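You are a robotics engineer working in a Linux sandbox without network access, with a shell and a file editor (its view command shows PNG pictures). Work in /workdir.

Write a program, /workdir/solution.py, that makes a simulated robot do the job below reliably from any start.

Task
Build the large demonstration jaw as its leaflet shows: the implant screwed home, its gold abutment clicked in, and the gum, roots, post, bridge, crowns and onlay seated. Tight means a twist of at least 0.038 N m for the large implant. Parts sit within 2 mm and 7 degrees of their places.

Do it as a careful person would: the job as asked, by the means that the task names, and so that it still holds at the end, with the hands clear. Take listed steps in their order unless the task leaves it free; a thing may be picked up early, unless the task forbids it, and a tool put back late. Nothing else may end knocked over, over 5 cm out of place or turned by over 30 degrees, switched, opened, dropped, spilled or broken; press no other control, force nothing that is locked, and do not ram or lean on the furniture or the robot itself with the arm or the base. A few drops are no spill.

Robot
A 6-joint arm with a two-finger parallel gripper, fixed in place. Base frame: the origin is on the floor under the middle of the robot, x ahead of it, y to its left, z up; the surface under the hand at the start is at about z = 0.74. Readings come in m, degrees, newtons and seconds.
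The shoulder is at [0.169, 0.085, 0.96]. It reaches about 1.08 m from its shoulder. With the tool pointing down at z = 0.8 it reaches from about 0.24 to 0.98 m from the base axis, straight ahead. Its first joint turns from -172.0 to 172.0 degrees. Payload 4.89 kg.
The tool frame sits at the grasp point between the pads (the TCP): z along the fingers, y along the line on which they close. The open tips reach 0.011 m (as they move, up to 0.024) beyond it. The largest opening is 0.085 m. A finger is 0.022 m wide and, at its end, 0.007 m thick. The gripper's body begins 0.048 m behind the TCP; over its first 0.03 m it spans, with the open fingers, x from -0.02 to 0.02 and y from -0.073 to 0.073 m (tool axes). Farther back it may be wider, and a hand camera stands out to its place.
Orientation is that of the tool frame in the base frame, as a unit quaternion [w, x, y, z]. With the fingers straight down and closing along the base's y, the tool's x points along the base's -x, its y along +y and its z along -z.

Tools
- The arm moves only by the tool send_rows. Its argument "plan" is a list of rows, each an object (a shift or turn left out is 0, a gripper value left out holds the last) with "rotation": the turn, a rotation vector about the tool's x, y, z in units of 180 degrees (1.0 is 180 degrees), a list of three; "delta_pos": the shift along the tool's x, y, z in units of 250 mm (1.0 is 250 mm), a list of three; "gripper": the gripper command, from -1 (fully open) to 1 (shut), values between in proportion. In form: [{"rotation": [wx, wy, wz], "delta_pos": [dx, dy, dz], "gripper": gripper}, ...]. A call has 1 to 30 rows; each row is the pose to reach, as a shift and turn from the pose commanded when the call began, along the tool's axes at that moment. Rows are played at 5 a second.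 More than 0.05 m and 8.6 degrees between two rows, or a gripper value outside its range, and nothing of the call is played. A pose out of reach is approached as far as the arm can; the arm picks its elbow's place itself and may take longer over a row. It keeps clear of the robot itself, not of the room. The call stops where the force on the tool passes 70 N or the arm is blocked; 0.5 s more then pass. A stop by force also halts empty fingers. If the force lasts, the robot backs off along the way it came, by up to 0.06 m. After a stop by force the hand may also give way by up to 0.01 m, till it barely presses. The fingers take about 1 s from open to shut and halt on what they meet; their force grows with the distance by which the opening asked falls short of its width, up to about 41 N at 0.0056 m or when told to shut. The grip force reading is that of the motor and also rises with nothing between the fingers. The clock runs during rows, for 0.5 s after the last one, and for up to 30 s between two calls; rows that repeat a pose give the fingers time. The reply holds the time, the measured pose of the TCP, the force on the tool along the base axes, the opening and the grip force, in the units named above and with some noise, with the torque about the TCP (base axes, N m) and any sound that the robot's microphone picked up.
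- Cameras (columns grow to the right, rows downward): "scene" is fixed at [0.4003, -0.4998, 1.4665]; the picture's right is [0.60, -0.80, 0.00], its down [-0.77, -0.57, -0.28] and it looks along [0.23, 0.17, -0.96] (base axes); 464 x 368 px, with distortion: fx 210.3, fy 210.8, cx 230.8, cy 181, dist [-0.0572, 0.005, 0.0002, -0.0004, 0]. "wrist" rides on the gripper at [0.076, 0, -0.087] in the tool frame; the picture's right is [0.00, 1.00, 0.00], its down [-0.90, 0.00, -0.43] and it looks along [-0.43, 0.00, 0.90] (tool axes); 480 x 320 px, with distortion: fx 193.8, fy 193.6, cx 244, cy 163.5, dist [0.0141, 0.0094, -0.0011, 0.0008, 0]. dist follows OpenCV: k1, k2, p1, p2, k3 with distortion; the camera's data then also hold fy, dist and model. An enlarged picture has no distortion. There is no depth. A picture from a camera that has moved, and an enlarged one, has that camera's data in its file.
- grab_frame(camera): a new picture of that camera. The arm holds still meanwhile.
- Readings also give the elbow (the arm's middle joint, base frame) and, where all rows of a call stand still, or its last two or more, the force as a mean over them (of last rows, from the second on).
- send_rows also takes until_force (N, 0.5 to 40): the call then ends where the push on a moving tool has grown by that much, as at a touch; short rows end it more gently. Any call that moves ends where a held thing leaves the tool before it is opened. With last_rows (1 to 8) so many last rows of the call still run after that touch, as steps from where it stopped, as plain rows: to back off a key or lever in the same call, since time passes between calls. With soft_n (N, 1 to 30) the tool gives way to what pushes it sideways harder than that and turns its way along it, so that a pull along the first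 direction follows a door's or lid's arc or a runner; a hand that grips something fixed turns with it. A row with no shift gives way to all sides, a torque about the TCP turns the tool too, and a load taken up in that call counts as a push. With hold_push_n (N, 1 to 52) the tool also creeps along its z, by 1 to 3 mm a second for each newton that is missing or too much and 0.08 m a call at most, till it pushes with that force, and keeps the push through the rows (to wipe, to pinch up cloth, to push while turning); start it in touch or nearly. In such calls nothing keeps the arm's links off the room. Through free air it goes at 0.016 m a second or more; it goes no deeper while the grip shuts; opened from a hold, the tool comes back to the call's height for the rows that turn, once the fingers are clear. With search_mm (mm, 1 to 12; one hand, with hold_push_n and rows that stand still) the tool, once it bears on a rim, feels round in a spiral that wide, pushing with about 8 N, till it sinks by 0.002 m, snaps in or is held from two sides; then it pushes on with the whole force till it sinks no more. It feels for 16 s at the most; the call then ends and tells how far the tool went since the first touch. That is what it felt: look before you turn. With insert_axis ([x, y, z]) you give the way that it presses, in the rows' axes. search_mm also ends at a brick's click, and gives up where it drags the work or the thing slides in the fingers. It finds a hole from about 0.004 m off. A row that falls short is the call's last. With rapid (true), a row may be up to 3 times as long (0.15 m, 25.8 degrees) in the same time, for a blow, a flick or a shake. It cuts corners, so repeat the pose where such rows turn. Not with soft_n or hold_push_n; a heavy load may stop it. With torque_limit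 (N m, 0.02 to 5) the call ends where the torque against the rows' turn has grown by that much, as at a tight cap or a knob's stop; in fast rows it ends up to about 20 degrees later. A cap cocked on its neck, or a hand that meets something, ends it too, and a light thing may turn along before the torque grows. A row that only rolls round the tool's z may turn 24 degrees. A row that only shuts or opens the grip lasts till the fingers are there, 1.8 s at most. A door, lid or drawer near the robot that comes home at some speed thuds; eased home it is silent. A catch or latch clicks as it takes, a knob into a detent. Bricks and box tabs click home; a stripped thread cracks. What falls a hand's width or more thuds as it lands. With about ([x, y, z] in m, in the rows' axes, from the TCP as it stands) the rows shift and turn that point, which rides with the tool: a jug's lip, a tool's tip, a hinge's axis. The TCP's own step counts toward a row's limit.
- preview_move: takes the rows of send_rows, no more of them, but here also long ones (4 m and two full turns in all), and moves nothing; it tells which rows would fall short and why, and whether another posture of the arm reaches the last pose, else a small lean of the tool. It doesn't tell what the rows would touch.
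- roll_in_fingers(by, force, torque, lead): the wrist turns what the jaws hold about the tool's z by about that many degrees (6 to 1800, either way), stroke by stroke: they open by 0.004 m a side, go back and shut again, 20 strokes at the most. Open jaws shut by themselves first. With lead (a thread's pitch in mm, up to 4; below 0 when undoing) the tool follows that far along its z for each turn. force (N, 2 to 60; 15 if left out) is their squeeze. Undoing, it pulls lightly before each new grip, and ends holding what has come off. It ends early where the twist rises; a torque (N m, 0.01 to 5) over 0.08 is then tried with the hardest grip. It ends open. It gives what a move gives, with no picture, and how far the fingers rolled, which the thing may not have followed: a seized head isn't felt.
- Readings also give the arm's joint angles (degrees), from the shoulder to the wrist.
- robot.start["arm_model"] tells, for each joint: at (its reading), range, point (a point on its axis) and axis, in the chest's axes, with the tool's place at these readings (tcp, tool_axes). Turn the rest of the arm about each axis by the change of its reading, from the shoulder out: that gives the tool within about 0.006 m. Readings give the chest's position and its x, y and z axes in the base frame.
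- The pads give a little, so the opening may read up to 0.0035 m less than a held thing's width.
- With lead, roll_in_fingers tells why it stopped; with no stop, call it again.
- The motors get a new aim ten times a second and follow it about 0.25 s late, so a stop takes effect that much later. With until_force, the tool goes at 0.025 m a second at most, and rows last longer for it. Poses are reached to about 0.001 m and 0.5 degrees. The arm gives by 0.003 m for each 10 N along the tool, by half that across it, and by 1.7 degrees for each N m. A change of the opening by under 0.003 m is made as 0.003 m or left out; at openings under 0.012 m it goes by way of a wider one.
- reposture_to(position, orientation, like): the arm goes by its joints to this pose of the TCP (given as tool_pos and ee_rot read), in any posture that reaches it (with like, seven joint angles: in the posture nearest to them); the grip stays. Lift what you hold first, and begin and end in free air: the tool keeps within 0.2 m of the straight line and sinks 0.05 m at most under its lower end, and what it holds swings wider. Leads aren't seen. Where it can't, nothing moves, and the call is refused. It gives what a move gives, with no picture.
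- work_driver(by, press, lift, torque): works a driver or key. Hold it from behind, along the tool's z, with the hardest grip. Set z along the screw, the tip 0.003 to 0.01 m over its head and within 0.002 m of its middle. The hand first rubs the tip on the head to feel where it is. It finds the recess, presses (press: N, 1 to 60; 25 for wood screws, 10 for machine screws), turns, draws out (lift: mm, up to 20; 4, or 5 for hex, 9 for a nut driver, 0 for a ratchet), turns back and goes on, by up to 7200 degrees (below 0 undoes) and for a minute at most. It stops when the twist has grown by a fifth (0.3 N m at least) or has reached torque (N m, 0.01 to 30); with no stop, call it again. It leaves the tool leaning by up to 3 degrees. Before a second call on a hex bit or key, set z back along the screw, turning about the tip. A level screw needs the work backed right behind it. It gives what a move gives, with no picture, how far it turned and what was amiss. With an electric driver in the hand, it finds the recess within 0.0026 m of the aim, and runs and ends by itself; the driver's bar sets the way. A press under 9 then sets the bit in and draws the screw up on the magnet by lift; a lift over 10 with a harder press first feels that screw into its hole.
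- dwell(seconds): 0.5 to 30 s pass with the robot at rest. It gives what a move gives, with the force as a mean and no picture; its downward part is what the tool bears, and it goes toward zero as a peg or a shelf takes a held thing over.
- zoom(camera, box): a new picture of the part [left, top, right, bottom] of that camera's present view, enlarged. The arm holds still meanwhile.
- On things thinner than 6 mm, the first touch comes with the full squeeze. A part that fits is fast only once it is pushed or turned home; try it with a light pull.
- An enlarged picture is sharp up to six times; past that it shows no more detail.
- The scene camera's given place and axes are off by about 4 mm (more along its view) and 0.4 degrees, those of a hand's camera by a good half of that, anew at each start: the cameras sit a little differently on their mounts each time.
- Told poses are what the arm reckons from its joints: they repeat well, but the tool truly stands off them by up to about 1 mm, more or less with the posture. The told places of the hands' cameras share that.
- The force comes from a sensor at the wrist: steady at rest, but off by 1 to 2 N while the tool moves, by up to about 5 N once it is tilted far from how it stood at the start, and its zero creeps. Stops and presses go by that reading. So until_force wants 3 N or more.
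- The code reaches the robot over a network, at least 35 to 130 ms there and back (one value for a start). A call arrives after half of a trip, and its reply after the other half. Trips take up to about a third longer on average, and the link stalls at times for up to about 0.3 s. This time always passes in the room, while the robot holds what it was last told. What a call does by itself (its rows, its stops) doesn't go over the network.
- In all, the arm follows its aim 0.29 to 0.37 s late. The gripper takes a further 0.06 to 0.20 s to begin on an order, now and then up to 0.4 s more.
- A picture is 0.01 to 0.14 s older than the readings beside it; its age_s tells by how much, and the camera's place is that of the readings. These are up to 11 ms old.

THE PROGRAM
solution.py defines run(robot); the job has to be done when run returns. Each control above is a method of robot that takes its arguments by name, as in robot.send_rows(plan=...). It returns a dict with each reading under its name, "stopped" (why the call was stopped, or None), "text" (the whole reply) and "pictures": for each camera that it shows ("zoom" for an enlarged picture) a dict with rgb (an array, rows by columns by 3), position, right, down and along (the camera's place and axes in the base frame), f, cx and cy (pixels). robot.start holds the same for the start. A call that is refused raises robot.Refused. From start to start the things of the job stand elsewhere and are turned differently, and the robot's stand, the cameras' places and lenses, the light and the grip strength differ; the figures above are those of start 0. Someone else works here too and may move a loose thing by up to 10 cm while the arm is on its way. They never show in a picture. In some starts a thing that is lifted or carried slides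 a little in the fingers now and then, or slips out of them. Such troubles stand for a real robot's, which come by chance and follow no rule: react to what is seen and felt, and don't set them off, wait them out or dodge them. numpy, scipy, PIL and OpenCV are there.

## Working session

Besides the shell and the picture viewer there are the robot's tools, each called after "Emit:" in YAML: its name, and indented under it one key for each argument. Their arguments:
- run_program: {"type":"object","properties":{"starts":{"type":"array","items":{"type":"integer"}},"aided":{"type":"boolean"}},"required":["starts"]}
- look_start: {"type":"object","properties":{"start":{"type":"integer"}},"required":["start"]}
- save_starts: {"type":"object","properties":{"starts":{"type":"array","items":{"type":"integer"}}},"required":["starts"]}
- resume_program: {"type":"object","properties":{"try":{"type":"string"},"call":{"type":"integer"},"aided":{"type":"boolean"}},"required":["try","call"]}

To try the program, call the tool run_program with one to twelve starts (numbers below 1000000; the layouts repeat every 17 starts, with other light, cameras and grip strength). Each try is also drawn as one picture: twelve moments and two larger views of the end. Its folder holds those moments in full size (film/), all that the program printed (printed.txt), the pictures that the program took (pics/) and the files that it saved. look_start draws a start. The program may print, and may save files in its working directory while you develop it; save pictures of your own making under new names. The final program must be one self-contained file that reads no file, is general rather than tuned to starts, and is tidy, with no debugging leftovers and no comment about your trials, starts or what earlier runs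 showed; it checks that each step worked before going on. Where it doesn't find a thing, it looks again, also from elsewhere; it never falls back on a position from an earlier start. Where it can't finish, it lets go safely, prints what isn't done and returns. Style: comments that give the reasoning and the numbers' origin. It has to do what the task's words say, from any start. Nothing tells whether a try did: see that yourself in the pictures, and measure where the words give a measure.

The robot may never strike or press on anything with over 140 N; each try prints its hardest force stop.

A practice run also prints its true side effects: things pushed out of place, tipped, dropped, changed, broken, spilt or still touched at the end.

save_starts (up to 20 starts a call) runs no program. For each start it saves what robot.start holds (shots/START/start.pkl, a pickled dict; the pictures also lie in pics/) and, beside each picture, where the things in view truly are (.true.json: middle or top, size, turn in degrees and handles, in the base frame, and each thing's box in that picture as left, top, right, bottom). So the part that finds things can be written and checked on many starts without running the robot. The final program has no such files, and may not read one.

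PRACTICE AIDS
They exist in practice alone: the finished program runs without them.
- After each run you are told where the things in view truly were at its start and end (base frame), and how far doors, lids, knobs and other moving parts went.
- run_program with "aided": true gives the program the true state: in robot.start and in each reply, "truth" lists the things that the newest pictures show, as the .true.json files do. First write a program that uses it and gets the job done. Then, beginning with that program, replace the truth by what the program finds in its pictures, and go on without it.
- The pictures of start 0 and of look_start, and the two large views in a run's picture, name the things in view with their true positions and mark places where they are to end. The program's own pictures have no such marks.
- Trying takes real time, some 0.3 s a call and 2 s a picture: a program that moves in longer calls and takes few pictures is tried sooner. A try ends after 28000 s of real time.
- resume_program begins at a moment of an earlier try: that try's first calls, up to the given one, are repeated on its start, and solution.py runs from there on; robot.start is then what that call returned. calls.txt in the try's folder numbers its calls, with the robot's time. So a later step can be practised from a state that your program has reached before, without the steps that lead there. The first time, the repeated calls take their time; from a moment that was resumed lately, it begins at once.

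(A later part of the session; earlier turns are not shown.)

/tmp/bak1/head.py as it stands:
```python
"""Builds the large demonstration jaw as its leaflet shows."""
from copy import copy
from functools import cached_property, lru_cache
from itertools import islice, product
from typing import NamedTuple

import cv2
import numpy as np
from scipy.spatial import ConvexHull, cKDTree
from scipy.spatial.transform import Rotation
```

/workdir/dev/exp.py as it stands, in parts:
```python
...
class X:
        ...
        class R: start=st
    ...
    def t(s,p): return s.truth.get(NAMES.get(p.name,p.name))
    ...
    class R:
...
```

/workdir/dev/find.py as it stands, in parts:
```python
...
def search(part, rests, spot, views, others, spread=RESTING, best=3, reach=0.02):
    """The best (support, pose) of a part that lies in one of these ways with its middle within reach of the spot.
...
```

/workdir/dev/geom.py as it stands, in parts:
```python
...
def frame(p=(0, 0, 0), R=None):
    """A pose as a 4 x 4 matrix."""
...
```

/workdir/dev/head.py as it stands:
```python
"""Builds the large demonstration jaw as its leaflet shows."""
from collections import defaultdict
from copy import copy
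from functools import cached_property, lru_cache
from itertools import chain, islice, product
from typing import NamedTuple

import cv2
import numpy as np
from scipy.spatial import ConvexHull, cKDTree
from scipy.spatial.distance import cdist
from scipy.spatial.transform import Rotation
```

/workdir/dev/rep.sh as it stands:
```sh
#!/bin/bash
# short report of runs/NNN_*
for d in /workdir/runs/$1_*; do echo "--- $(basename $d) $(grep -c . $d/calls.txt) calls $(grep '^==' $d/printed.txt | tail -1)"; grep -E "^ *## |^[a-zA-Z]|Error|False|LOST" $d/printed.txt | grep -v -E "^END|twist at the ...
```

```bash
cd /workdir; dev/rep.sh 027 170 26
```

```text
--- 027_start31 736 calls == post False call 736 t 1338 real 2206
   ## DROP canine root from [ 53.6 108.7 141. ] w 0 call 153
canine root: the arm was stopped on its way (the held thing left the tool)
   ## LIES canine root [ 52.6 108.7  23.6] tilt 0 found
   ## DROP premolar root from [ -39.6 -140.4  133.5] w 0 call 233
premolar root: the arm was stopped on its way (the held thing left the tool)
   ## LIES premolar root [  -4.2 -140.8    8.6] tilt 83 found
   ## 381 send_rows None ['heard: thud'] []
   ## DROP molar root from [ 192.5 -145.   138.5] w 0 call 382
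molar root: the arm was stopped on its way (the held thing left the tool)
survey 419 mount [ 2.8 -0.4  1.7] [('molar root', 'err [ 583.2 -236.3  763.2] yaw 2 tilt 83/180')]
   ## LIES molar root [-170.1 -595.  -681.4] tilt 83 NOT FOUND
 inspect molar root ['24/36', '37/33', '29/28'] LOST
molar root: the molar root is not where it was thought to be
survey 462 mount [ 2.8 -0.4  1.7] [('molar root', 'err [ 512.2 -251.   703.5] yaw 73 tilt 83/60')]
 inspect molar root ['35/44', '26/20', '28/46'] LOST
molar root: the molar root is not where it was thought to be
survey 505 mount [ 2.8 -0.4  1.7] [('molar root', 'err [ 574.5 -235.2  747.4] yaw 93 tilt 83/99'), ('pointed crown', 'err [-299.2   86.6   -1.2] yaw 120 tilt 0/0')]
 inspect molar root ['17/20', '29/26', '32/27'] LOST
molar root: the molar root is not where it was thought to be
survey 548 mount [ 2.8 -0.4  1.7] [('molar root', 'err [ 580.4 -269.2  763. ] yaw 5 tilt 83/179')]
 inspect molar root ['32/34', '35/37', '36/37'] LOST
molar root: the molar root is not where it was thought to be
survey 591 mount [ 2.8 -0.4  1.7] [('molar root', 'err [ 490.1 -407.9  746.1] yaw 11 tilt 83/180')]
 inspect molar root ['17/20', '26/27', '31/30'] LOST
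molar root: the molar root is not where it was thought to be
survey 634 mount [ 2.8 -0.4  1.7] [('molar root', 'err [ 510.6 -221.6  694. ] yaw 89 tilt 83/84')]
--- 027_start32 493 calls == premolar root False call 493 t 769 real 1178
   ## DROP implant from [ -22.8 -118.1  115.5] w 0 call 72
implant: it slipped out of the fingers
   ## LIES implant [  -9.6 -112.2   28.7] tilt 0 found
   ## DROP canine root from [-70.2  -0.2 132.6] w 0 call 196
canine root: it slipped out of the fingers
   ## LIES canine root [-70.6  -0.4  43.7] tilt 0 found
   ## DROP premolar root from [-21.6  -0.3  94.6] w 14 call 263
  lower False [ 2.9  0.6 18.2] short 4.8 [ 0.3  0.1 -0.2] call 303
  lower False [ 2.6 -0.5 18.2] short 4.8 [ 0.1  2.  -1. ] call 351
  lower False [ 1.  -0.2 18.7] short 4.3 [-0.2 -0.3 -0.6] call 394
premolar root: it did not go in
  lower False [ 2.  -0.2 10.5] short 0.0 [ 0.6  1.8 -1.6] call 448
survey 487 mount [ 1.9  0.5 -3. ] [('premolar root', 'err [ 65.5 107.5  60.4] yaw 56 tilt 50/179')]
   ## LIES premolar root [ 40.4 -63.3  21.7] tilt 50 NOT FOUND
Traceback (most recent call last):
TypeError: can't multiply sequence by non-int of type 'numpy.bool'
Traceback (most recent call last):
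TypeError: can't multiply sequence by non-int of type 'numpy.bool'
--- 027_start33 691 calls == pointed crown False call 691 t 1188 real 1720
   ## DROP implant from [-263.3  -51.1   76.5] w 0 call 87
implant: it slipped out of the fingers
   ## LIES implant [-240.8 -131.4    6.9] tilt 84 found
   ## DROP bridge from [  9.3   0.7 117.7] w 0 call 417
bridge: it slipped out of the fingers
   ## LIES bridge [ 9.3 -1.3 79.9] tilt 0 found
   ## DROP pointed crown from [-69.8   0.4 113.3] w 11 call 506
pointed crown: it slipped out of the fingers
survey 550 mount [-0.4 -0.4  2.7] [('pointed crown', 'err [293.8 485.8 -70.3] yaw -177 tilt 0/72')]
   ## LIES pointed crown [-69.6  -1.2  81.9] tilt 0 NOT FOUND
 inspect pointed crown ['19/21', '19/22', '39/39', '27/32', '39/41', '20/28'] LOST
pointed crown: the pointed crown is not where it was thought to be
survey 593 mount [-0.4 -0.4  2.7] [('pointed crown', 'err [-113.9 -187.6  -32.4] yaw -168 tilt 0/0')]
pointed crown: the fingers did not close on the pointed crown
survey 642 mount [-0.4 -0.4  2.7] [('pointed crown', 'err [-115.2    0.7  -32.2] yaw -179 tilt 0/0')]
 inspect pointed crown ['19/28', '18/23', '30/31', '28/28', '29/33', '23/25'] LOST
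pointed crown: the pointed crown is not where it was thought to be
survey 685 mount [-0.4 -0.4  2.7] [('pointed crown', 'err [ 13.1  16.5 -15. ] yaw -127 tilt 0/0')]
Traceback (most recent call last):
TypeError: can't multiply sequence by non-int of type 'numpy.bool'
Traceback (most recent call last):
TypeError: can't multiply sequence by non-int of type 'numpy.bool'
--- 027_start34 389 calls == post False call 389 t 697 real 726
   ## DROP post from [-70.5   0.3 119.5] w 0 call 346
post: the arm was stopped on its way (the held thing left the tool)
survey 383 mount [2.1 1.9 3.6] [('post', 'err [ -7.6  24.8 -11.5] yaw 99 tilt 0/94')]
   ## LIES post [-69.8  -0.7  67.6] tilt 0 NOT FOUND
Traceback (most recent call last):
TypeError: can't multiply sequence by non-int of type 'numpy.bool'
Traceback (most recent call last):
TypeError: can't multiply sequence by non-int of type 'numpy.bool'
--- 027_start35 583 calls == implant crown True call 581 t 897 real 955
   ## DROP canine root from [-70.6  -0.6 115.3] w 0 call 158
canine root: it slipped out of the fingers
   ## LIES canine root [-69.5  -0.8  44. ] tilt 0 found
   ## DROP drilled molar from [ 69.6   0.1 103.8] w 0 call 279
drilled molar: it slipped out of the fingers
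   ## LIES drilled molar [68.8 -1.8 50. ] tilt 0 found
   ## MOVED demonstration jaw block [ 23. -67.   0.] tilt 0 call 395
   ## MOVED gum strip [ 24. -68.   0.] tilt 0 call 395
   ## MOVED hollow canine root [ 35. -67.   0.] tilt 1 call 395
   ## MOVED premolar root [ 27. -68.   0.] tilt 0 call 395
   ## MOVED molar root [ 18. -69.   0.] tilt 0 call 395
   ## MOVED drilled molar [ 13. -68.   0.] tilt 0 call 395
   ## MOVED core post [ 35. -68.   0.] tilt 1 call 395
   ## MOVED large implant [ 31. -67.   0.] tilt 0 call 395
   ## MOVED implant abutment [ 31. -67.   0.] tilt 0 call 395
   ## 395 send_rows stopped in row 6: the force on the tool passed its limit at 70 N (the readings are from after the stop); the commanded pose is now the measured one []
bridge: the arm was stopped on its way (stopped in row 6: the force on the tool passed its limit at 70 N (the readings are from after the stop); the commanded pose is now
   ## 403 send_rows stopped in row 2: the held thing left the tool; the commanded pose is now the measured one [] []
   ## DROP bridge from [-222.3  -24.8   47.9] w 0 call 403
   ## LIES bridge [-272.7  -96.4   13. ] tilt 0 found
The jaw is built.
--- 027_start36 1039 calls == implant crown True call 1037 t 1794 real 3231
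   ## MOVED demonstration jaw block [ 60. -35.   0.] tilt 0 call 46
  sight block ['3'] False
survey 50 mount [0.3 2.4 2.4] [('implant', 'MISSING'), ('gum', 'MISSING'), ('canine root', 'MISSING'), ('premolar root', 'MISSING'), ('molar root', 'MISSING'), ('drilled 
implant: the block has moved
 inspect implant ['34/32', '33/32', '28/29'] LOST
implant: the implant is not where it was thought to be
survey 144 mount [0.3 1.2 4. ] [('implant', 'err [-188.6  454.5   -2.5] yaw -3 tilt 63/99')]
 inspect implant ['0/0'] LOST
Traceback (most recent call last):
During handling of the above exception, another exception occurred:
Traceback (most recent call last):
ValueError: need at least one array to concatenate
implant: the implant is not where it was thought to be
survey 181 mount [0.3 1.2 4. ] [('implant', 'err [-71.9  48.5  16.3] yaw 27 tilt 63/179')]
 inspect implant ['27/29', '29/29', '29/29'] LOST
implant: the implant is not where it was thought to be
survey 224 mount [0.3 1.2 4. ] [('implant', 'err [  -0.3 -163.1   44.9] yaw -112 tilt 63/85')]
 inspect implant ['8/9', '17/17', '16/17'] LOST
implant: the implant is not where it was thought to be
survey 267 mount [0.3 1.2 4. ] [('implant', 'MISSING')]
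implant: it was not found
   ## DROP premolar root from [ 32.7 102.  135.2] w 0 call 434
premolar root: the arm was stopped on its way (the held thing left the tool)
survey 471 mount [0.3 1.2 4. ] [('pointed crown', 'err [167.5  72.5  51. ] yaw 137 tilt 0/0')]
   ## LIES premolar root [ 43.3 107.4   8.2] tilt 83 found
   ## DROP drilled molar from [ -59.6 -115.3  131. ] w 0 call 615
--- 027_start37 609 calls == bridge False call 609 t 1182 real 1981
   ## DROP canine root from [-70.5  -0.5 135.5] w 0 call 156
canine root: it slipped out of the fingers
   ## LIES canine root [-70.3   0.   43.9] tilt 1 found
   ## 326 send_rows None ['heard: thud'] []
   ## DROP abutment from [ 30.  -68.1 128.1] w 0 call 327
abutment: the arm was stopped on its way (the held thing left the tool)
   ## LIES abutment [ 39.5 -79.3   6.9] tilt 103 found
   ## DROP bridge from [-26.1   7.7 122.3] w 0 call 453
bridge: the arm was stopped on its way (the held thing left the tool)
   ## LIES bridge [ 44.9 166.5  11.9] tilt 176 found
bridge: the fingers did not close on the bridge
bridge: there is no way to take hold of it
Traceback (most recent call last):
TypeError: can't multiply sequence by non-int of type 'numpy.bool'
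Traceback (most recent call last):
TypeError: can't multiply sequence by non-int of type 'numpy.bool'
--- 027_start38 974 calls == implant crown False call 974 t 1744 real 2137
   ## MOVED demonstration jaw block [ 11. -67.   0.] tilt 0 call 46
  sight block ['9'] False
survey 50 mount [ 2.3 -1.3 -0.8] [('implant', 'MISSING'), ('gum', 'MISSING'), ('canine root', 'MISSING'), ('premolar root', 'MISSING'), ('molar root', 'MISSING'), ('drill
implant: the block has moved
survey 101 mount [ 2.2 -0.6 -2.4] [('pointed crown', 'err [-59.5  94.3   1.6] yaw -144 tilt 0/109')]
   ## DROP implant from [ 62.6 -55.2  97.8] w 0 call 118
implant: the arm was stopped on its way (the held thing left the tool)
   ## LIES implant [ 46.  -51.5  21.8] tilt 180 found
   ## DROP gum from [-0.5 -0.9 91.8] w 0 call 291
gum: it slipped out of the fingers
   ## LIES gum [ 0.9 -0.9 56.8] tilt 0 found
   ## DROP canine root from [  95.4 -137.1  134.4] w 0 call 355
canine root: the arm was stopped on its way (the held thing left the tool)
   ## LIES canine root [  95.4 -137.8   58.8] tilt 0 found
   ## DROP premolar root from [-18.3 -30.9 142. ] w 0 call 435
premolar root: the arm was stopped on its way (the held thing left the tool)
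   ## LIES premolar root [-20.9 -71.7   7.8] tilt 83 found
premolar root: it slipped out of the fingers
  lower False [ 2.9  0.4 35.5] short 8.9 [-1.1  0.7  0.3] call 625
premolar root: the premolar root could not be put down
   ## DROP implant crown from [-45.1   0.4 137.9] w 0 call 929
implant crown: it slipped out of the fingers
survey 968 mount [ 2.2 -0.6 -2.4] [('implant crown', 'err [ -9.   42.3 -16. ] yaw 10 tilt 0/0')]
   ## LIES implant crown [-45.   -0.4  80.8] tilt 0 NOT FOUND
Traceback (most recent call last):
TypeError: can't multiply sequence by non-int of type 'numpy.bool'
```

```bash
cd /workdir; sed -n '/== abutment/,/== bridge/p' runs/027_start35/printed.txt | grep -v MOVED | cut -c1-200; grep -E "^(38[5-9]|39[0-9]|40[0-5]) " runs/027_start35/replies.txt | cut -c1-170; ls runs/027_start35 | grep -i bridge
```

```text
== abutment True call 380 t 634 real 679
 inspect bridge ['72/72', '26/26'] [-221.8  -25.6   12.3] err [ 1.1  0.9 -0.7] yaw -0 tilt 0/0 call 386
  glance bridge ['79'] [-0.1  0.2  0. ] 0.01
  hold 30.7 of 31.2 lean 0 call 392
   ## 395 send_rows stopped in row 6: the force on the tool passed its limit at 70 N (the readings are from after the stop); the commanded pose is now the measured one [] []
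bridge: the arm was stopped on its way (stopped in row 6: the force on the tool passed its limit at 70 N (the readings are from after the stop); the commanded pose is now the measured one)
  in hand ['25/24/25'] [-0.2 -0.1 -0.1] [-0.   0.8 -0.4] err [ 1.8 -3.2 -0.4] yaw -1 tilt 26/1
   ## 403 send_rows stopped in row 2: the held thing left the tool; the commanded pose is now the measured one [] []
   ## DROP bridge from [-222.3  -24.8   47.9] w 0 call 403
  lower None [ 0.3  0.7 20. ] short 0.0 [-0.6 -0.8  1.2] call 406
survey 443 mount [ 0.8  0.3 -2.5] []
   ## LIES bridge [-272.7  -96.4   13. ] tilt 0 found
 inspect bridge ['72/72', '25/25'] [-273.6  -95.3   12.6] err [ 1.1  0.8 -0.4] yaw -0 tilt 0/0 call 449
  glance bridge ['76'] [-0.2  0.  -0. ] 0.02
  hold 30.7 of 31.2 lean 1 call 455
  glance block ['64'] [ 0.2 -0.3  0. ] 0.16
  in hand ['66/68/69'] [-0.1  0.1  0.1] [-0.   0.2  0.4] err [ 1.6  0.7 -0.8] yaw 0 tilt 1/0
  lower True [-0.3  0.1  0.1] short 0.0 [-0.8 -0.5  1.4] call 462
  sight block ['57'] [-0.3 -0.2  0. ]
 inspect bridge ['69/68', '20/21'] seat [-0.1  0.   0.3] 0.4 err [ 1.5  0.6 -0.3] yaw -0 tilt 0/0 call 471
== bridge True call 471 t 755 real 805
385 send_rows 4 {} [ 567.1 -126.9  822.8] F [-1.4, -1.3, -0.3] M [0.19, -0.2, 0.0] w 85.2 
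387 send_rows 2 {} [ 567.  -126.7  835.2] F [-0.7, -0.7, -0.2] M [0.11, -0.09, 0.0] w 85.2 
388 send_rows 4 {} [ 578.9 -155.2  833.4] F [-0.9, -0.1, 0.3] M [0.0, -0.13, -0.01] w 44.4 
390 send_rows 3 {'until_force': 4} [ 579.  -155.3  827.4] F [-0.9, -0.4, 1.2] M [0.07, -0.13, 0.01] w 44.4 
391 send_rows 17 {'until_force': 4} [ 579.5 -155.   767.8] F [-0.4, -0.5, 0.2] M [0.07, -0.05, 0.01] w 44.4 
392 send_rows 3 {} [ 579.5 -154.8  768. ] F [0.1, -0.3, 0.8] M [0.07, 0.03, 0.0] w 30.7 
393 send_rows 16 {'until_force': 5} [ 579.3 -154.6  827.5] F [-0.4, 0.2, -0.5] M [-0.02, -0.06, -0.02] w 30.7 
394 send_rows 2 {} [ 579.2 -154.3  840. ] F [-1.1, -1.5, -0.7] M [0.22, -0.16, -0.02] w 30.7 
395 send_rows 9 {} [ 603.5 -278.7  862.3] F [-1.2, -1.7, -0.4] M [0.19, -0.18, 0.0] w 30.7 stopped in row 6: the force on the tool 
396 send_rows 7 {'until_force': 5} [ 603.3 -277.6  882.3] F [-0.7, -0.4, -0.8] M [0.07, -0.11, -0.02] w 30.7 
397 send_rows 2 {} [ 603.3 -277.6  882.2] F [-0.7, -0.5, -0.7] M [0.08, -0.12, -0.02] w 30.7 
398 send_rows 5 {} [ 579.2 -154.   839.2] F [-0.2, -0.8, -0.9] M [0.13, -0.04, 0.0] w 30.7 
400 send_rows 5 {'until_force': 4} [ 579.3 -154.2  826. ] F [-1.0, 0.1, 0.0] M [0.0, -0.13, 0.02] w 30.7 
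401 send_rows 11 {'until_force': 4} [ 579.3 -154.2  784.2] F [-0.7, -0.1, 0.6] M [0.02, -0.1, 0.01] w 30.7 
402 send_rows 3 {} [ 579.3 -154.2  784.2] F [-1.1, -0.1, 1.2] M [0.02, -0.16, 0.02] w 42.7 
403 send_rows 3 {} [ 579.8 -154.6  787.9] F [-1.0, -0.3, 1.2] M [0.04, -0.14, 0.0] w 0.0 stopped in row 2: the held thing left th
404 send_rows 7 {'until_force': 4} [ 579.8 -154.6  787.9] F [-1.6, -0.3, 1.4] M [0.09, -0.2, -0.01] w 0.0 stopped in row 2: the force on the tool 
405 send_rows 7 {'until_force': 9} [ 579.7 -154.5  787.9] F [-1.6, -0.5, 1.1] M [0.09, -0.17, -0.01] w 0.0 stopped in row 3: the force on the tool 
v052_inspect_bridge.jpg
v053_glance_bridge.jpg
v054_held_bridge.jpg
v055_inspect_bridge.jpg
v056_glance_bridge.jpg
v058_held_bridge.jpg
v060_inspect_bridge.jpg
v079_inspect_bridge.jpg
```

```bash
cd /workdir; grep -E "^(4[4-9]) " runs/027_start36/replies.txt runs/027_start38/replies.txt | cut -c1-190; sed -n '393,397p' runs/027_start35/calls.txt | cut -c1-1500
```

```text
runs/027_start36/replies.txt:44 send_rows 14 {} [306.9 694.  881.6] F [0.1, -0.4, -0.2] M [0.03, 0.01, -0.01] w 85.1 
runs/027_start36/replies.txt:46 send_rows 3 {} [333.6 669.7 847.4] F [0.0, -0.3, 0.0] M [0.02, 0.02, 0.0] w 0.0 
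runs/027_start36/replies.txt:47 send_rows 13 {'until_force': 3} [334.1 670.3 815.9] F [0.5, -0.4, 0.3] M [0.06, 0.05, 0.01] w 0.0 stopped in row 11: the force on the tool
runs/027_start36/replies.txt:48 send_rows 5 {'until_force': 3} [334.  670.2 815.9] F [0.3, -0.9, 0.6] M [0.07, 0.06, 0.01] w 0.0 stopped in row 2: the force on the tool 
runs/027_start36/replies.txt:49 send_rows 3 {} [332.5 669.5 878.3] F [0.3, -0.2, -0.3] M [0.02, 0.05, -0.02] w 0.0 
runs/027_start38/replies.txt:44 send_rows 14 {} [ 601.8 -420.3  879.3] F [-0.4, -0.5, -0.1] M [0.06, -0.07, 0.0] w 85.3 
runs/027_start38/replies.txt:46 send_rows 3 {} [ 597.3 -454.7  844.8] F [-0.1, -0.3, 0.1] M [0.03, -0.01, 0.0] w 0.0 
runs/027_start38/replies.txt:47 send_rows 13 {'until_force': 3} [ 597.3 -454.4  816.2] F [0.4, -0.9, 0.7] M [0.08, 0.0, 0.01] w 0.0 stopped in row 10: the force on the tool
runs/027_start38/replies.txt:48 send_rows 6 {'until_force': 3} [ 597.2 -454.3  816.2] F [0.5, -0.1, 0.9] M [-0.01, 0.03, 0.02] w 0.0 stopped in row 2: the force on the tool 
runs/027_start38/replies.txt:49 send_rows 3 {} [ 598.5 -454.5  874.6] F [-0.3, -0.6, 0.1] M [0.07, -0.05, 0.0] w 0.0 
393 653.9 s send_rows
394 655.0 s send_rows
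395 656.8 s send_rows
396 658.9 s send_rows
397 659.9 s send_rows
```

```bash
cd /workdir/dev; cat > probe.py <<'E'

def run(robot):
    np.set_printoptions(precision=1,suppress=True)
    w,x,y,z=robot.start['ee_rot']; T=frame(robot.start['tool_pos'],Rotation.from_quat([x,y,z,w]).as_matrix()); R=T[:3,:3]
    p=T[:3,3].copy()
    def mv(d,n=1):
        r=robot.send_rows(plan=[{'delta_pos':list(R.T@np.array(d)*(k+1)/n/.25),'rotation':[0,0,0]} for k in range(n)])
        g=robot.grab_frame(camera='wrist')
        print(r['time_s'],np.array(r['tool_pos'])*1000,r['ft_force'],r['stopped'],[(t['name'][-6:],np.array(t['centre'])*1000,t['tilt']) for t in g['truth'] if t['name'] in('demonstration jaw block','large bridge','core post')])
    mv([0,0,.022])
    for i in range(12): mv([.0036,-.019,0])
E
cat head.py geom.py probe.py > ../solution.py
```

```text
(no output)
```

Emit:
resume_program:
  try: "027_start35"
  call: 394
  aided: true

```text
start 35: the program ran to its end; ended at 667 s after 26 calls; force stops 0; side effects: dj bridge is still touched; picture: runs/028_start35/film.png
truly, at the start (base frame, m): demonstration jaw block middle [0.622, -0.375, 0.769], turned -86.0 degrees; gum strip middle [0.728, -0.429, 0.745], turned -91.0 degrees; hollow canine root middle [0.498, -0.189, 0.763], turned 23.0 degrees; premolar root middle [0.457, -0.476, 0.769], turned -151.0 degrees; molar root middle [0.461, -0.275, 0.769], turned 153.0 degrees; drilled molar middle [0.748, -0.189, 0.769], turned 82.0 degrees; core post middle [0.52, -0.308, 0.776], turned -90.0 degrees; molar onlay middle [0.52, -0.589, 0.779], turned -90.0 degrees; large bridge middle [0.578, -0.156, 0.753], turned -67.0 degrees; large pointed crown middle [0.457, -0.393, 0.756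], turned -59.0 degrees; large implant crown middle [0.635, -0.59, 0.753], turned 47.0 degrees; large implant middle [0.76, -0.275, 0.747], turned 92.0 degrees; implant abutment middle [0.52, -0.496, 0.779], turned -90.0 degrees; root rack middle [0.52, -0.425, 0.758], turned -90.0 degrees
truly, at the end (base frame, m): demonstration jaw block middle [0.64, -0.477, 0.769], turned -88.0 degrees; gum strip middle [0.64, -0.478, 0.797], turned -88.0 degrees; premolar root middle [0.639, -0.454, 0.79], turned 92.0 degrees; molar root middle [0.641, -0.512, 0.79], turned -88.0 degrees; drilled molar middle [0.641, -0.546, 0.79], turned -88.0 degrees; molar onlay middle [0.52, -0.589, 0.779], turned -90.0 degrees; large bridge middle [0.621, -0.382, 0.846], turned -67.0 degrees; large pointed crown middle [0.457, -0.393, 0.756], turned -59.0 degrees; large implant crown middle [0.636, -0.601, 0.753], turned 54.0 degrees; implant abutment middle [0.638, -0.431, 0.81], turned -89.0 degrees; root rack middle [0.52, -0.425, 0.758], turned -90.0 degrees; address label middle [0.722, -0.095, 0.815], turned -90.0 degrees; label feeder middle [0.756, -0.095, 0.777], turned -90.0 degrees; demonstration jaw leaflet middle [0.98, -0.401, 0.873], turned -81.0 degrees
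truly, parts that move: blue mailer right front ear turns from 90 (shut) to 0 (open) degrees: -0 at the start, -0 to -0 on the way, -0 at the end; blue mailer front wall turns from 90 (shut) to 0 (open) degrees: 0 at the start, 0 to 0 on the way, 0 at the end; blue mailer right outer wall turns from 90 (shut) to 0 (open) degrees: -0 at the start, -0 to -0 on the way, -0 at the end; blue mailer right inner wall turns from 90 (shut) to 0 (open) degrees: 0 at the start, 0 to 0 on the way, 0 at the end; blue mailer right wall top turns from 90 (shut) to 0 (open) degrees: 0 at the start, 0 to 0 on the way, 0 at the end; blue mailer right back ear turns from 90 (shut) to 0 (open) degrees: 0 at the start, 0 to 0 on the way, 0 at the end; blue mailer right lid wing turns from 90 (shut) to 0 (open) degrees: 0 at the start, 0 to 0 on the way, 0 at the end; blue mailer lid turns from 90 (shut) to 0 (open) degrees: -0 at the start, -0 to -0 on the way, -0 at the end
655.9 [ 579.2 -154.4  862.1] [-1.0, -1.0, -0.5] None [(' block', array([ 622., -375.,  769.]), 0), ('e post', array([ 616., -304.,  807.]), 0), ('bridge', array([ 578., -155.,  844.]), 21)]
656.8 [ 582.5 -173.6  862. ] [-0.9, -0.7, -0.8] None [(' block', array([ 622., -375.,  769.]), 0), ('e post', array([ 616., -304.,  807.]), 0), ('bridge', array([ 582., -175.,  844.]), 21)]
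657.7 [ 586.5 -193.2  862. ] [-1.1, -0.4, -0.1] None [(' block', array([ 622., -375.,  769.]), 0), ('e post', array([ 616., -304.,  807.]), 0), ('bridge', array([ 586., -194.,  844.]), 21)]
658.8 [ 590.2 -212.2  861.9] [-1.0, 0.2, -0.6] None [(' block', array([ 622., -375.,  769.]), 0), ('e post', array([ 616., -304.,  807.]), 0), ('bridge', array([ 589., -213.,  844.]), 21)]
659.7 [ 593.1 -231.2  862. ] [-1.0, -0.3, -0.5] None [(' block', array([ 622., -375.,  769.]), 0), ('e post', array([ 616., -304.,  807.]), 0), ('bridge', array([ 592., -232.,  844.]), 21)]
660.6 [ 597.2 -250.6  861.6] [-0.6, -0.1, -0.1] None [(' block', array([ 622., -375.,  769.]), 0), ('e post', array([ 616., -304.,  807.]), 0), ('bridge', array([ 596., -252.,  844.]), 21)]
661.6 [ 600.5 -268.5  861.9] [-0.2, 0.2, -0.5] None [(' block', array([ 622., -375.,  769.]), 0), ('bridge', array([ 600., -270.,  844.]), 21)]
662.5 [ 603.9 -286.7  863.6] [-2.1, 5.2, 3.0] None [(' block', array([ 624., -384.,  769.]), 0), ('bridge', array([ 603., -288.,  846.]), 21)]
663.4 [ 607.5 -304.8  863.6] [-2.4, 6.8, 4.7] None [(' block', array([ 627., -402.,  769.]), 0), ('bridge', array([ 607., -306.,  846.]), 21)]
664.4 [ 611.5 -323.9  863.9] [-3.0, 7.6, 5.8] None [(' block', array([ 631., -420.,  769.]), 0), ('bridge', array([ 611., -325.,  846.]), 21)]
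665.3 [ 614.9 -343.   863.9] [-2.1, 7.3, 5.2] None [(' block', array([ 634., -439.,  769.]), 0), ('bridge', array([ 614., -344.,  846.]), 21)]
666.2 [ 618.8 -361.2  863.7] [-2.1, 7.5, 7.3] None [(' block', array([ 637., -457.,  769.]), 0), ('bridge', array([ 618., -362.,  846.]), 20)]
667.1 [ 622.1 -381.6  863.8] [-3.5, 6.7, 4.8] None [(' block', array([ 640., -477.,  769.]), 0), ('bridge', array([ 621., -382.,  846.]), 20)]
```

```bash
cd /workdir; cat > /tmp/t3.py <<'E'
import re,glob,numpy as np
for f in sorted(glob.glob('/workdir/runs/02[0-7]_*/printed.txt')):
    cur=''
    for l in open(f):
        if l.startswith(' inspect'): cur=l.split('[')[0][9:]
        if l.startswith('  in hand'):
            v=re.findall(r'\[([^\]]*)\]',l)
            try: a,b,e=[np.array(x.split(),float) for x in v[1:4]]
            except Exception: continue
            sc=max(map(int,v[0].strip("'").split('/')))
            t=re.search(r'tilt (\d+)/(\d+)',l)
            if np.abs(a).max()>1.5 or np.abs(b).max()>3 or sc<40 or np.abs(e).max()>2.5 or abs(int(t[1])-int(t[2]))>3: print(f.split('/')[3],cur,l.strip()[8:130])
E
python3 /tmp/t3.py
```

```text
023_start1 onlay  ['68/73'] [-0.9 -0.1  1.4] [-0.1 -6.3  0.2] err [ 0.5 -1.3 -0.4] yaw 1 tilt 1/7
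023_start3 canine root  ['71/79'] [-0.2  0.2  2.6] [0.1 0.1 0. ] err [ 0.2 -0.9 -0.5] yaw -180 tilt 0/0
024_start4 canine root  ['81/88/89'] [-0.2  0.3  2.1] [ 0.1 -0.5 -0. ] err [1.  0.5 1.5] yaw -180 tilt 0/0
025_start0 premolar root  ['79/81/82'] [-0.3  0.1  0.4] [ 0.1 -0.1  0.1] err [ 0.1 -0.3  2.6] yaw 0 tilt 0/0
025_start0 drilled molar  ['71/80/80'] [-0.2  0.2  2.5] [-0.1  0.   0.1] err [0.3 0.2 0.6] yaw 1 tilt 0/0
025_start3 implant  ['66/69/69'] [0.2 0.  1.6] [ 0.   0.4 -0.1] err [ 0.6 -1.2 -0.5] yaw 177 tilt 1/0
025_start3 molar root  ['54/64/64'] [-0.2  0.1  2.7] [0. 0. 0.] err [-0.3 -0.8  0. ] yaw -180 tilt 0/0
026_start10 premolar root  ['71/82/83'] [-0.3  0.2  2.5] [ 0.1  0.2 -0. ] err [-0.  -0.3 -0. ] yaw 180 tilt 0/0
027_start32 premolar root  ['17/18/49'] [ 3.1 -0.  -0.3] [ 0.  11.1  0. ] err [ 0.3  1.2 13.7] yaw 180 tilt 3/11
027_start32 premolar root  ['22/22/47'] [ 4.4  0.1 -1.3] [-0.1  9.6  0.1] err [ 0.5  3.7 14. ] yaw 180 tilt 5/9
027_start32 premolar root  ['10/11/33'] [ 2.2 -0.1  1.8] [ 0.  13.7 -0.1] err [-3.8 -1.1 10.2] yaw -180 tilt 5/14
027_start35 gum  ['45/71/71'] [-0.2 -0.1  3.8] [ 0.  -1.1  0.2] err [0.4 0.8 0.1] yaw 0 tilt 1/1
027_start35 bridge  ['25/24/25'] [-0.2 -0.1 -0.1] [-0.   0.8 -0.4] err [ 1.8 -3.2 -0.4] yaw -1 tilt 26/1
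027_start36 premolar root  ['38/38/39'] [-0.1  0.2  0.1] [ 0.  -0.1  0.1] err [ 0.4 -0.8 -0. ] yaw -14 tilt 90/90
027_start37 drilled molar  ['20/43/51'] [0.5 0.2 2.4] [-0.2 -2.4  0.2] err [-0.3 -1.8 -1.6] yaw 2 tilt 3/2
027_start38 premolar root  ['43/50/50'] [-0.2  0.2  1.8] [ 0.1 -0.4 -0.1] err [-0.5  8.2  0.2] yaw -9 tilt 11/0
027_start38 premolar root  ['29/31/56'] [-5.1  0.1  4.7] [ 0.1 -8.6 -0.2] err [0.1 0.4 1. ] yaw -28 tilt 72/74
```

```bash
cd /workdir; cut -c1-330 runs/027_start36/printed.txt | grep -v "^  File\|^    \|^$" | head -42; ls runs/027_start36 | head -12
```

```text
   ## MOVED demonstration jaw block [ 60. -35.   0.] tilt 0 call 46
  sight block ['3'] False
  glance block ['3'] [0. 0. 0.] 0.00
survey 50 mount [0.3 2.4 2.4] [('implant', 'MISSING'), ('gum', 'MISSING'), ('canine root', 'MISSING'), ('premolar root', 'MISSING'), ('molar root', 'MISSING'), ('drilled molar', 'MISSING'), ('post', 'MISSING'), ('abutment', 'MISSING'), ('bridge', 'MISSING'), ('pointed crown', 'MISSING'), ('implant crown', 'MISSING'), ('onlay', '
implant: the block has moved
  glance block ['62'] [0.2 0.  0. ] 0.03
survey 101 mount [0.3 1.2 4. ] []
 inspect implant ['34/32', '33/32', '28/29'] LOST
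implant: the implant is not where it was thought to be
survey 144 mount [0.3 1.2 4. ] [('implant', 'err [-188.6  454.5   -2.5] yaw -3 tilt 63/99')]
 inspect implant ['0/0'] LOST
Traceback (most recent call last):
<run_path>.Trouble: the implant is not where it was thought to be
During handling of the above exception, another exception occurred:
Traceback (most recent call last):
ValueError: need at least one array to concatenate
implant: the implant is not where it was thought to be
survey 181 mount [0.3 1.2 4. ] [('implant', 'err [-71.9  48.5  16.3] yaw 27 tilt 63/179')]
 inspect implant ['27/29', '29/29', '29/29'] LOST
implant: the implant is not where it was thought to be
survey 224 mount [0.3 1.2 4. ] [('implant', 'err [  -0.3 -163.1   44.9] yaw -112 tilt 63/85')]
 inspect implant ['8/9', '17/17', '16/17'] LOST
implant: the implant is not where it was thought to be
survey 267 mount [0.3 1.2 4. ] [('implant', 'MISSING')]
implant: it was not found
survey 304 mount [0.3 1.2 4. ] []
 inspect implant ['50/50', '51/50', '51/50'] [-53.4 104.3  12.7] err [-0.5  0.4 -0.5] yaw -102 tilt 63/64 call 310
  plan implant (array([-109.3, -120.7,    7.9]), '0') 0s
  glance implant ['49'] [-0.1  0.1  0. ] 0.01
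  hold 14.9 of 14.8 lean 12 call 316
  glance rack ['33'] [0.6 0.3 0. ] 0.02
  in hand ['55/56/56'] [0.1 0.  0. ] [-0.   0.2  0. ] err [-0.1 -0.1 -0.1] yaw -114 tilt 0/0
  lower True [-0.2 -0.1  5.1] short 5.2 [ 1.1  0.  -0.3] call 323
  sight rack ['37'] [0.7 0.5 0. ]
 inspect implant ['72/71'] [-109.6 -120.4   29.5] err [-0.   0.1  0.3] yaw -112 tilt 0/0 call 332
  glance implant ['71'] [0.2 0.1 0. ] 0.01
  hold 14.9 of 14.8 lean 0 call 337
  glance block ['54'] [ 0.3 -0.2  0. ] 0.01
  in hand ['71/71/71'] [0.  0.1 0.1] [0.3 0.3 0. ] err [ 0.4 -0.2 -0.1] yaw -112 tilt 0/0
  lower True [-0.  -0.3  6. ] short 0.0 [ 0.2 -0.4  0.5] call 345
  sight block ['53'] [-0.2 -0.3  0. ]
   ## 348 roll_in_fingers the twist at the wrist rose to the torque asked for [] []
calls.txt
film
film.png
log.pkl
pics
printed.txt
replies.txt
solution.py
v001_sight_block.jpg
v002_glance_block.jpg
v003_glance_block.jpg
v004_inspect_implant.jpg
```

```bash
cd /workdir; python3 - <<'E'
import cv2,glob,numpy as np
d='runs/027_start36/'
f=[d+'v004_inspect_implant.jpg']+sorted(glob.glob(d+'v00[5-9]_inspect_implant.jpg'))[-2:-1]
print(sorted(glob.glob(d+'v00*')))
ims=[cv2.imread(x) for x in f]; print([i.shape for i in ims])
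cv2.imwrite('m1.png',np.vstack([cv2.resize(i,(1440,320)) for i in ims]))
E
```

```text
['runs/027_start36/v001_sight_block.jpg', 'runs/027_start36/v002_glance_block.jpg', 'runs/027_start36/v003_glance_block.jpg', 'runs/027_start36/v004_inspect_implant.jpg', 'runs/027_start36/v006_inspect_implant.jpg', 'runs/027_start36/v007_inspect_implant.jpg', 'runs/027_start36/v008_inspect_implant.jpg', 'runs/027_start36/v009_glance_implant.jpg']
[(320, 1440, 3), (320, 1440, 3)]
```

View /workdir/m1.png

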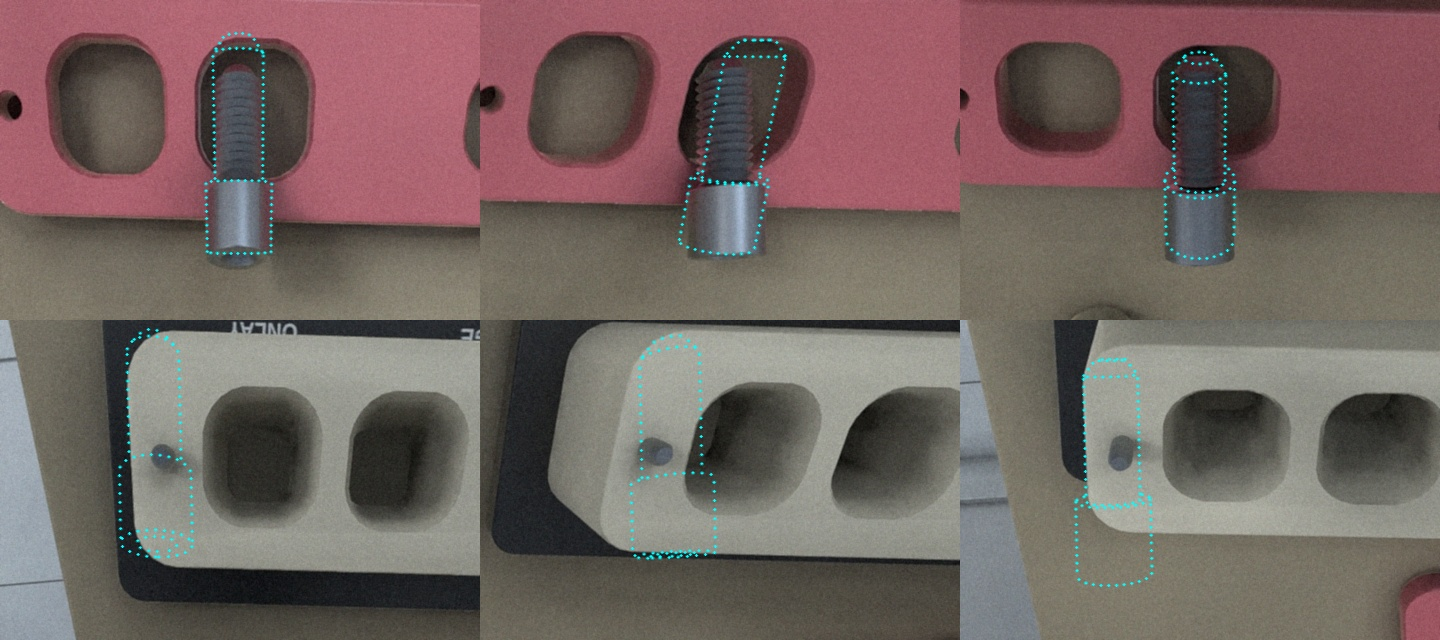

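```bash
cd /workdir; sed -n '/DROP premolar/,/== premolar/p' runs/027_start38/printed.txt | cut -c1-170 | grep -v glance; ls runs/027_start38 | grep held_prem; sed -n '/DROP abutment/,/== abutment/p' runs/027_start37/printed.txt | cut -c1-170| grep -v glance
```

```text
   ## DROP premolar root from [-18.3 -30.9 142. ] w 0 call 435
premolar root: the arm was stopped on its way (the held thing left the tool)
survey 472 mount [ 2.2 -0.6 -2.4] []
   ## LIES premolar root [-20.9 -71.7   7.8] tilt 83 found
 inspect premolar root ['65/68', '67/68', '68/67'] [-21.8 -71.5   8.6] err [0.2 0.9 0.8] yaw 16 tilt 83/83 call 478
  plan premolar root (array([-191.8,    7.6,    8.5]), '90') 5s
  hold 21.2 of 21.7 lean 0 call 484
  in hand ['60/60/60'] [-0.1  0.2  0. ] [ 0.   0.2 -0.1] err [0.4 0.3 0.8] yaw -152 tilt 90/90
  lower True [-1.   0.1  0.2] short 0.9 [-0.2 -0.1 -0.1] call 490
 inspect premolar root ['56/72', '73/73', '72/73'] [-173.4   29.5    8.3] err [1.1 0.2 0.5] yaw -24 tilt 83/83 call 498
  plan premolar root (array([  81.3, -135.5,    5. ]), '0') 0s
  hold 21.2 of 21.7 lean 35 call 504
premolar root: it slipped out of the fingers
survey 543 mount [ 2.2 -0.6 -2.4] []
 inspect premolar root ['68/73', '73/73', '74/74'] [-174.7   40.9    8.5] err [0.5 0.4 0.7] yaw -45 tilt 83/83 call 549
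  plan premolar root (array([-38.5,  79.2,   5.1]), '83') 1s
  hold 58.3 of 59.7 lean 0 call 554
  in hand ['72/74/73'] [-0.6  0.2 -0.3] [ 0.5 -0.5 -0.9] err [-0.1  1.  -0. ] yaw -39 tilt 80/82
  lower True [ 0.5 -0.5 -0.1] short 0.0 [-0.9  0.5  3.2] call 561
 inspect premolar root ['73/73', '73/72', '73/72'] [-64.7  93.2   8.3] err [0.3 0.7 0.5] yaw -49 tilt 83/83 call 570
  plan premolar root (array([  81.5, -135.7,    5. ]), '0') 0s
  hold 21.2 of 21.7 lean 35 call 576
  in hand ['43/50/50'] [-0.2  0.2  1.8] [ 0.1 -0.4 -0.1] err [-0.5  8.2  0.2] yaw -9 tilt 11/0
  lower False [ 2.9  0.4 35.5] short 8.9 [-1.1  0.7  0.3] call 625
premolar root: the premolar root could not be put down
  in hand ['29/31/56'] [-5.1  0.1  4.7] [ 0.1 -8.6 -0.2] err [0.1 0.4 1. ] yaw -28 tilt 72/74
  lower True [-0.1 -0.5 -0.1] short 0.0 [-1.1  0.2  1.9] call 632
survey 671 mount [ 2.2 -0.6 -2.4] []
 inspect premolar root ['52/66', '66/67', '66/66'] [-64.5  93.6   8.3] err [0.6 1.4 0.5] yaw -50 tilt 83/83 call 677
  plan premolar root (array([  81.4, -135.7,    5. ]), '0') 0s
  hold 21.2 of 21.7 lean 35 call 683
  in hand ['81/84/84'] [0.1 0.3 0.2] [-0.1 -0.2  0.1] err [0.6 0.1 0.2] yaw -9 tilt 0/0
  lower True [0.4 0.6 8.9] short 8.5 [-1.1  0.5  0.7] call 691
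  sight rack [] [0. 0. 0.]
 inspect premolar root ['67/67'] [  81.7 -135.2   34.7] err [ 1.2 -0.4  0.9] yaw -1 tilt 0/0 call 700
  hold 21.2 of 21.7 lean 0 call 705
  in hand ['67/68/68'] [-0.4  0.2  0. ] [ 0.4  0.1 -0.1] err [0.4 0.2 0.9] yaw -1 tilt 0/0
  lower True [-0.7  0.1  5.5] short 5.2 [ 0.1 -0.1  0.2] call 712
  sight block ['65'] [ 0.2  0.2 -0. ]
 inspect premolar root ['68/68'] seat [-0.3  0.5  0.2] 0.2 err [0.8 0.2 1. ] yaw 0 tilt 0/0 call 721
== premolar root True call 721 t 1352 real 1726
v042_held_premolar_root.jpg
v047_held_premolar_root.jpg
v050_held_premolar_root.jpg
v051_held_premolar_root.jpg
v054_held_premolar_root.jpg
v058_held_premolar_root.jpg
   ## DROP abutment from [ 30.  -68.1 128.1] w 0 call 327
abutment: the arm was stopped on its way (the held thing left the tool)
survey 364 mount [ 1.  -1.3 -6.8] []
   ## LIES abutment [ 39.5 -79.3   6.9] tilt 103 found
 inspect abutment ['71/72', '72/72', '60/71'] [ 39.  -79.4   7. ] err [-0.1  0.5  0.1] yaw 60 tilt 103/104 call 370
  plan abutment (array([ 62.7, 110.3,   9.4]), '104') 16s
  hold 14.4 of 14.5 lean 0 call 376
  in hand ['64/65/65'] [ 0.1 -0.1  0. ] [ 0.3 -0.3 -0.7] err [ 0.6 -0.3 -0.4] yaw 54 tilt 104/105
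  lower True [ 0.1 -0.2  0.1] short 0.0 [ 0.8 -1.2  0.1] call 382
 inspect abutment ['70/70', '71/71', '70/71'] [ 59.5 100.    7. ] err [0.7 0.6 0.1] yaw 57 tilt 103/103 call 390
  plan abutment (array([ -15. , -120.8,   31.6]), '28') 15s
  hold 14.7 of 15.0 lean 7 call 396
  in hand ['77/77/79'] [0.1 0.1 0.1] [ 0.   0.6 -0.4] err [ 0.4 -0.7  0.3] yaw -24 tilt 28/27
  lower True [-1.5  0.1  3. ] short 3.0 [-0.9  1.8  1. ] call 404
  sight rack ['54'] [-0.   0.2  0. ]
 inspect abutment ['35/38', '82/82', '59/82'] [ -14.6 -119.6   39.5] err [0.3 0.6 0.6] yaw -22 tilt 0/0 call 413
  hold 10.8 of 10.7 lean 0 call 418
  in hand ['92/92/92'] [0.1 0.2 0. ] [ 0.1 -0.7 -0. ] err [0.  0.2 0.8] yaw -22 tilt 0/0
  lower True [ 0.1 -0.2  1. ] short 0.0 [ 1.4 -0.7  0.9] call 425
  sight block ['58'] [-0.  -0.1 -0. ]
   ## 428 send_rows stopped in row 5: the force on the tool changed by as much as was asked; the commanded pose now lies on the row's line, as far along as the tool got [
   click -0.3
 inspect abutment ['84/83'] seat [-0.3  0.1 -0.3] 0.1 err [0.6 0.4 0.8] yaw -22 tilt 0/0 call 436
== abutment True call 436 t 813 real 905
```

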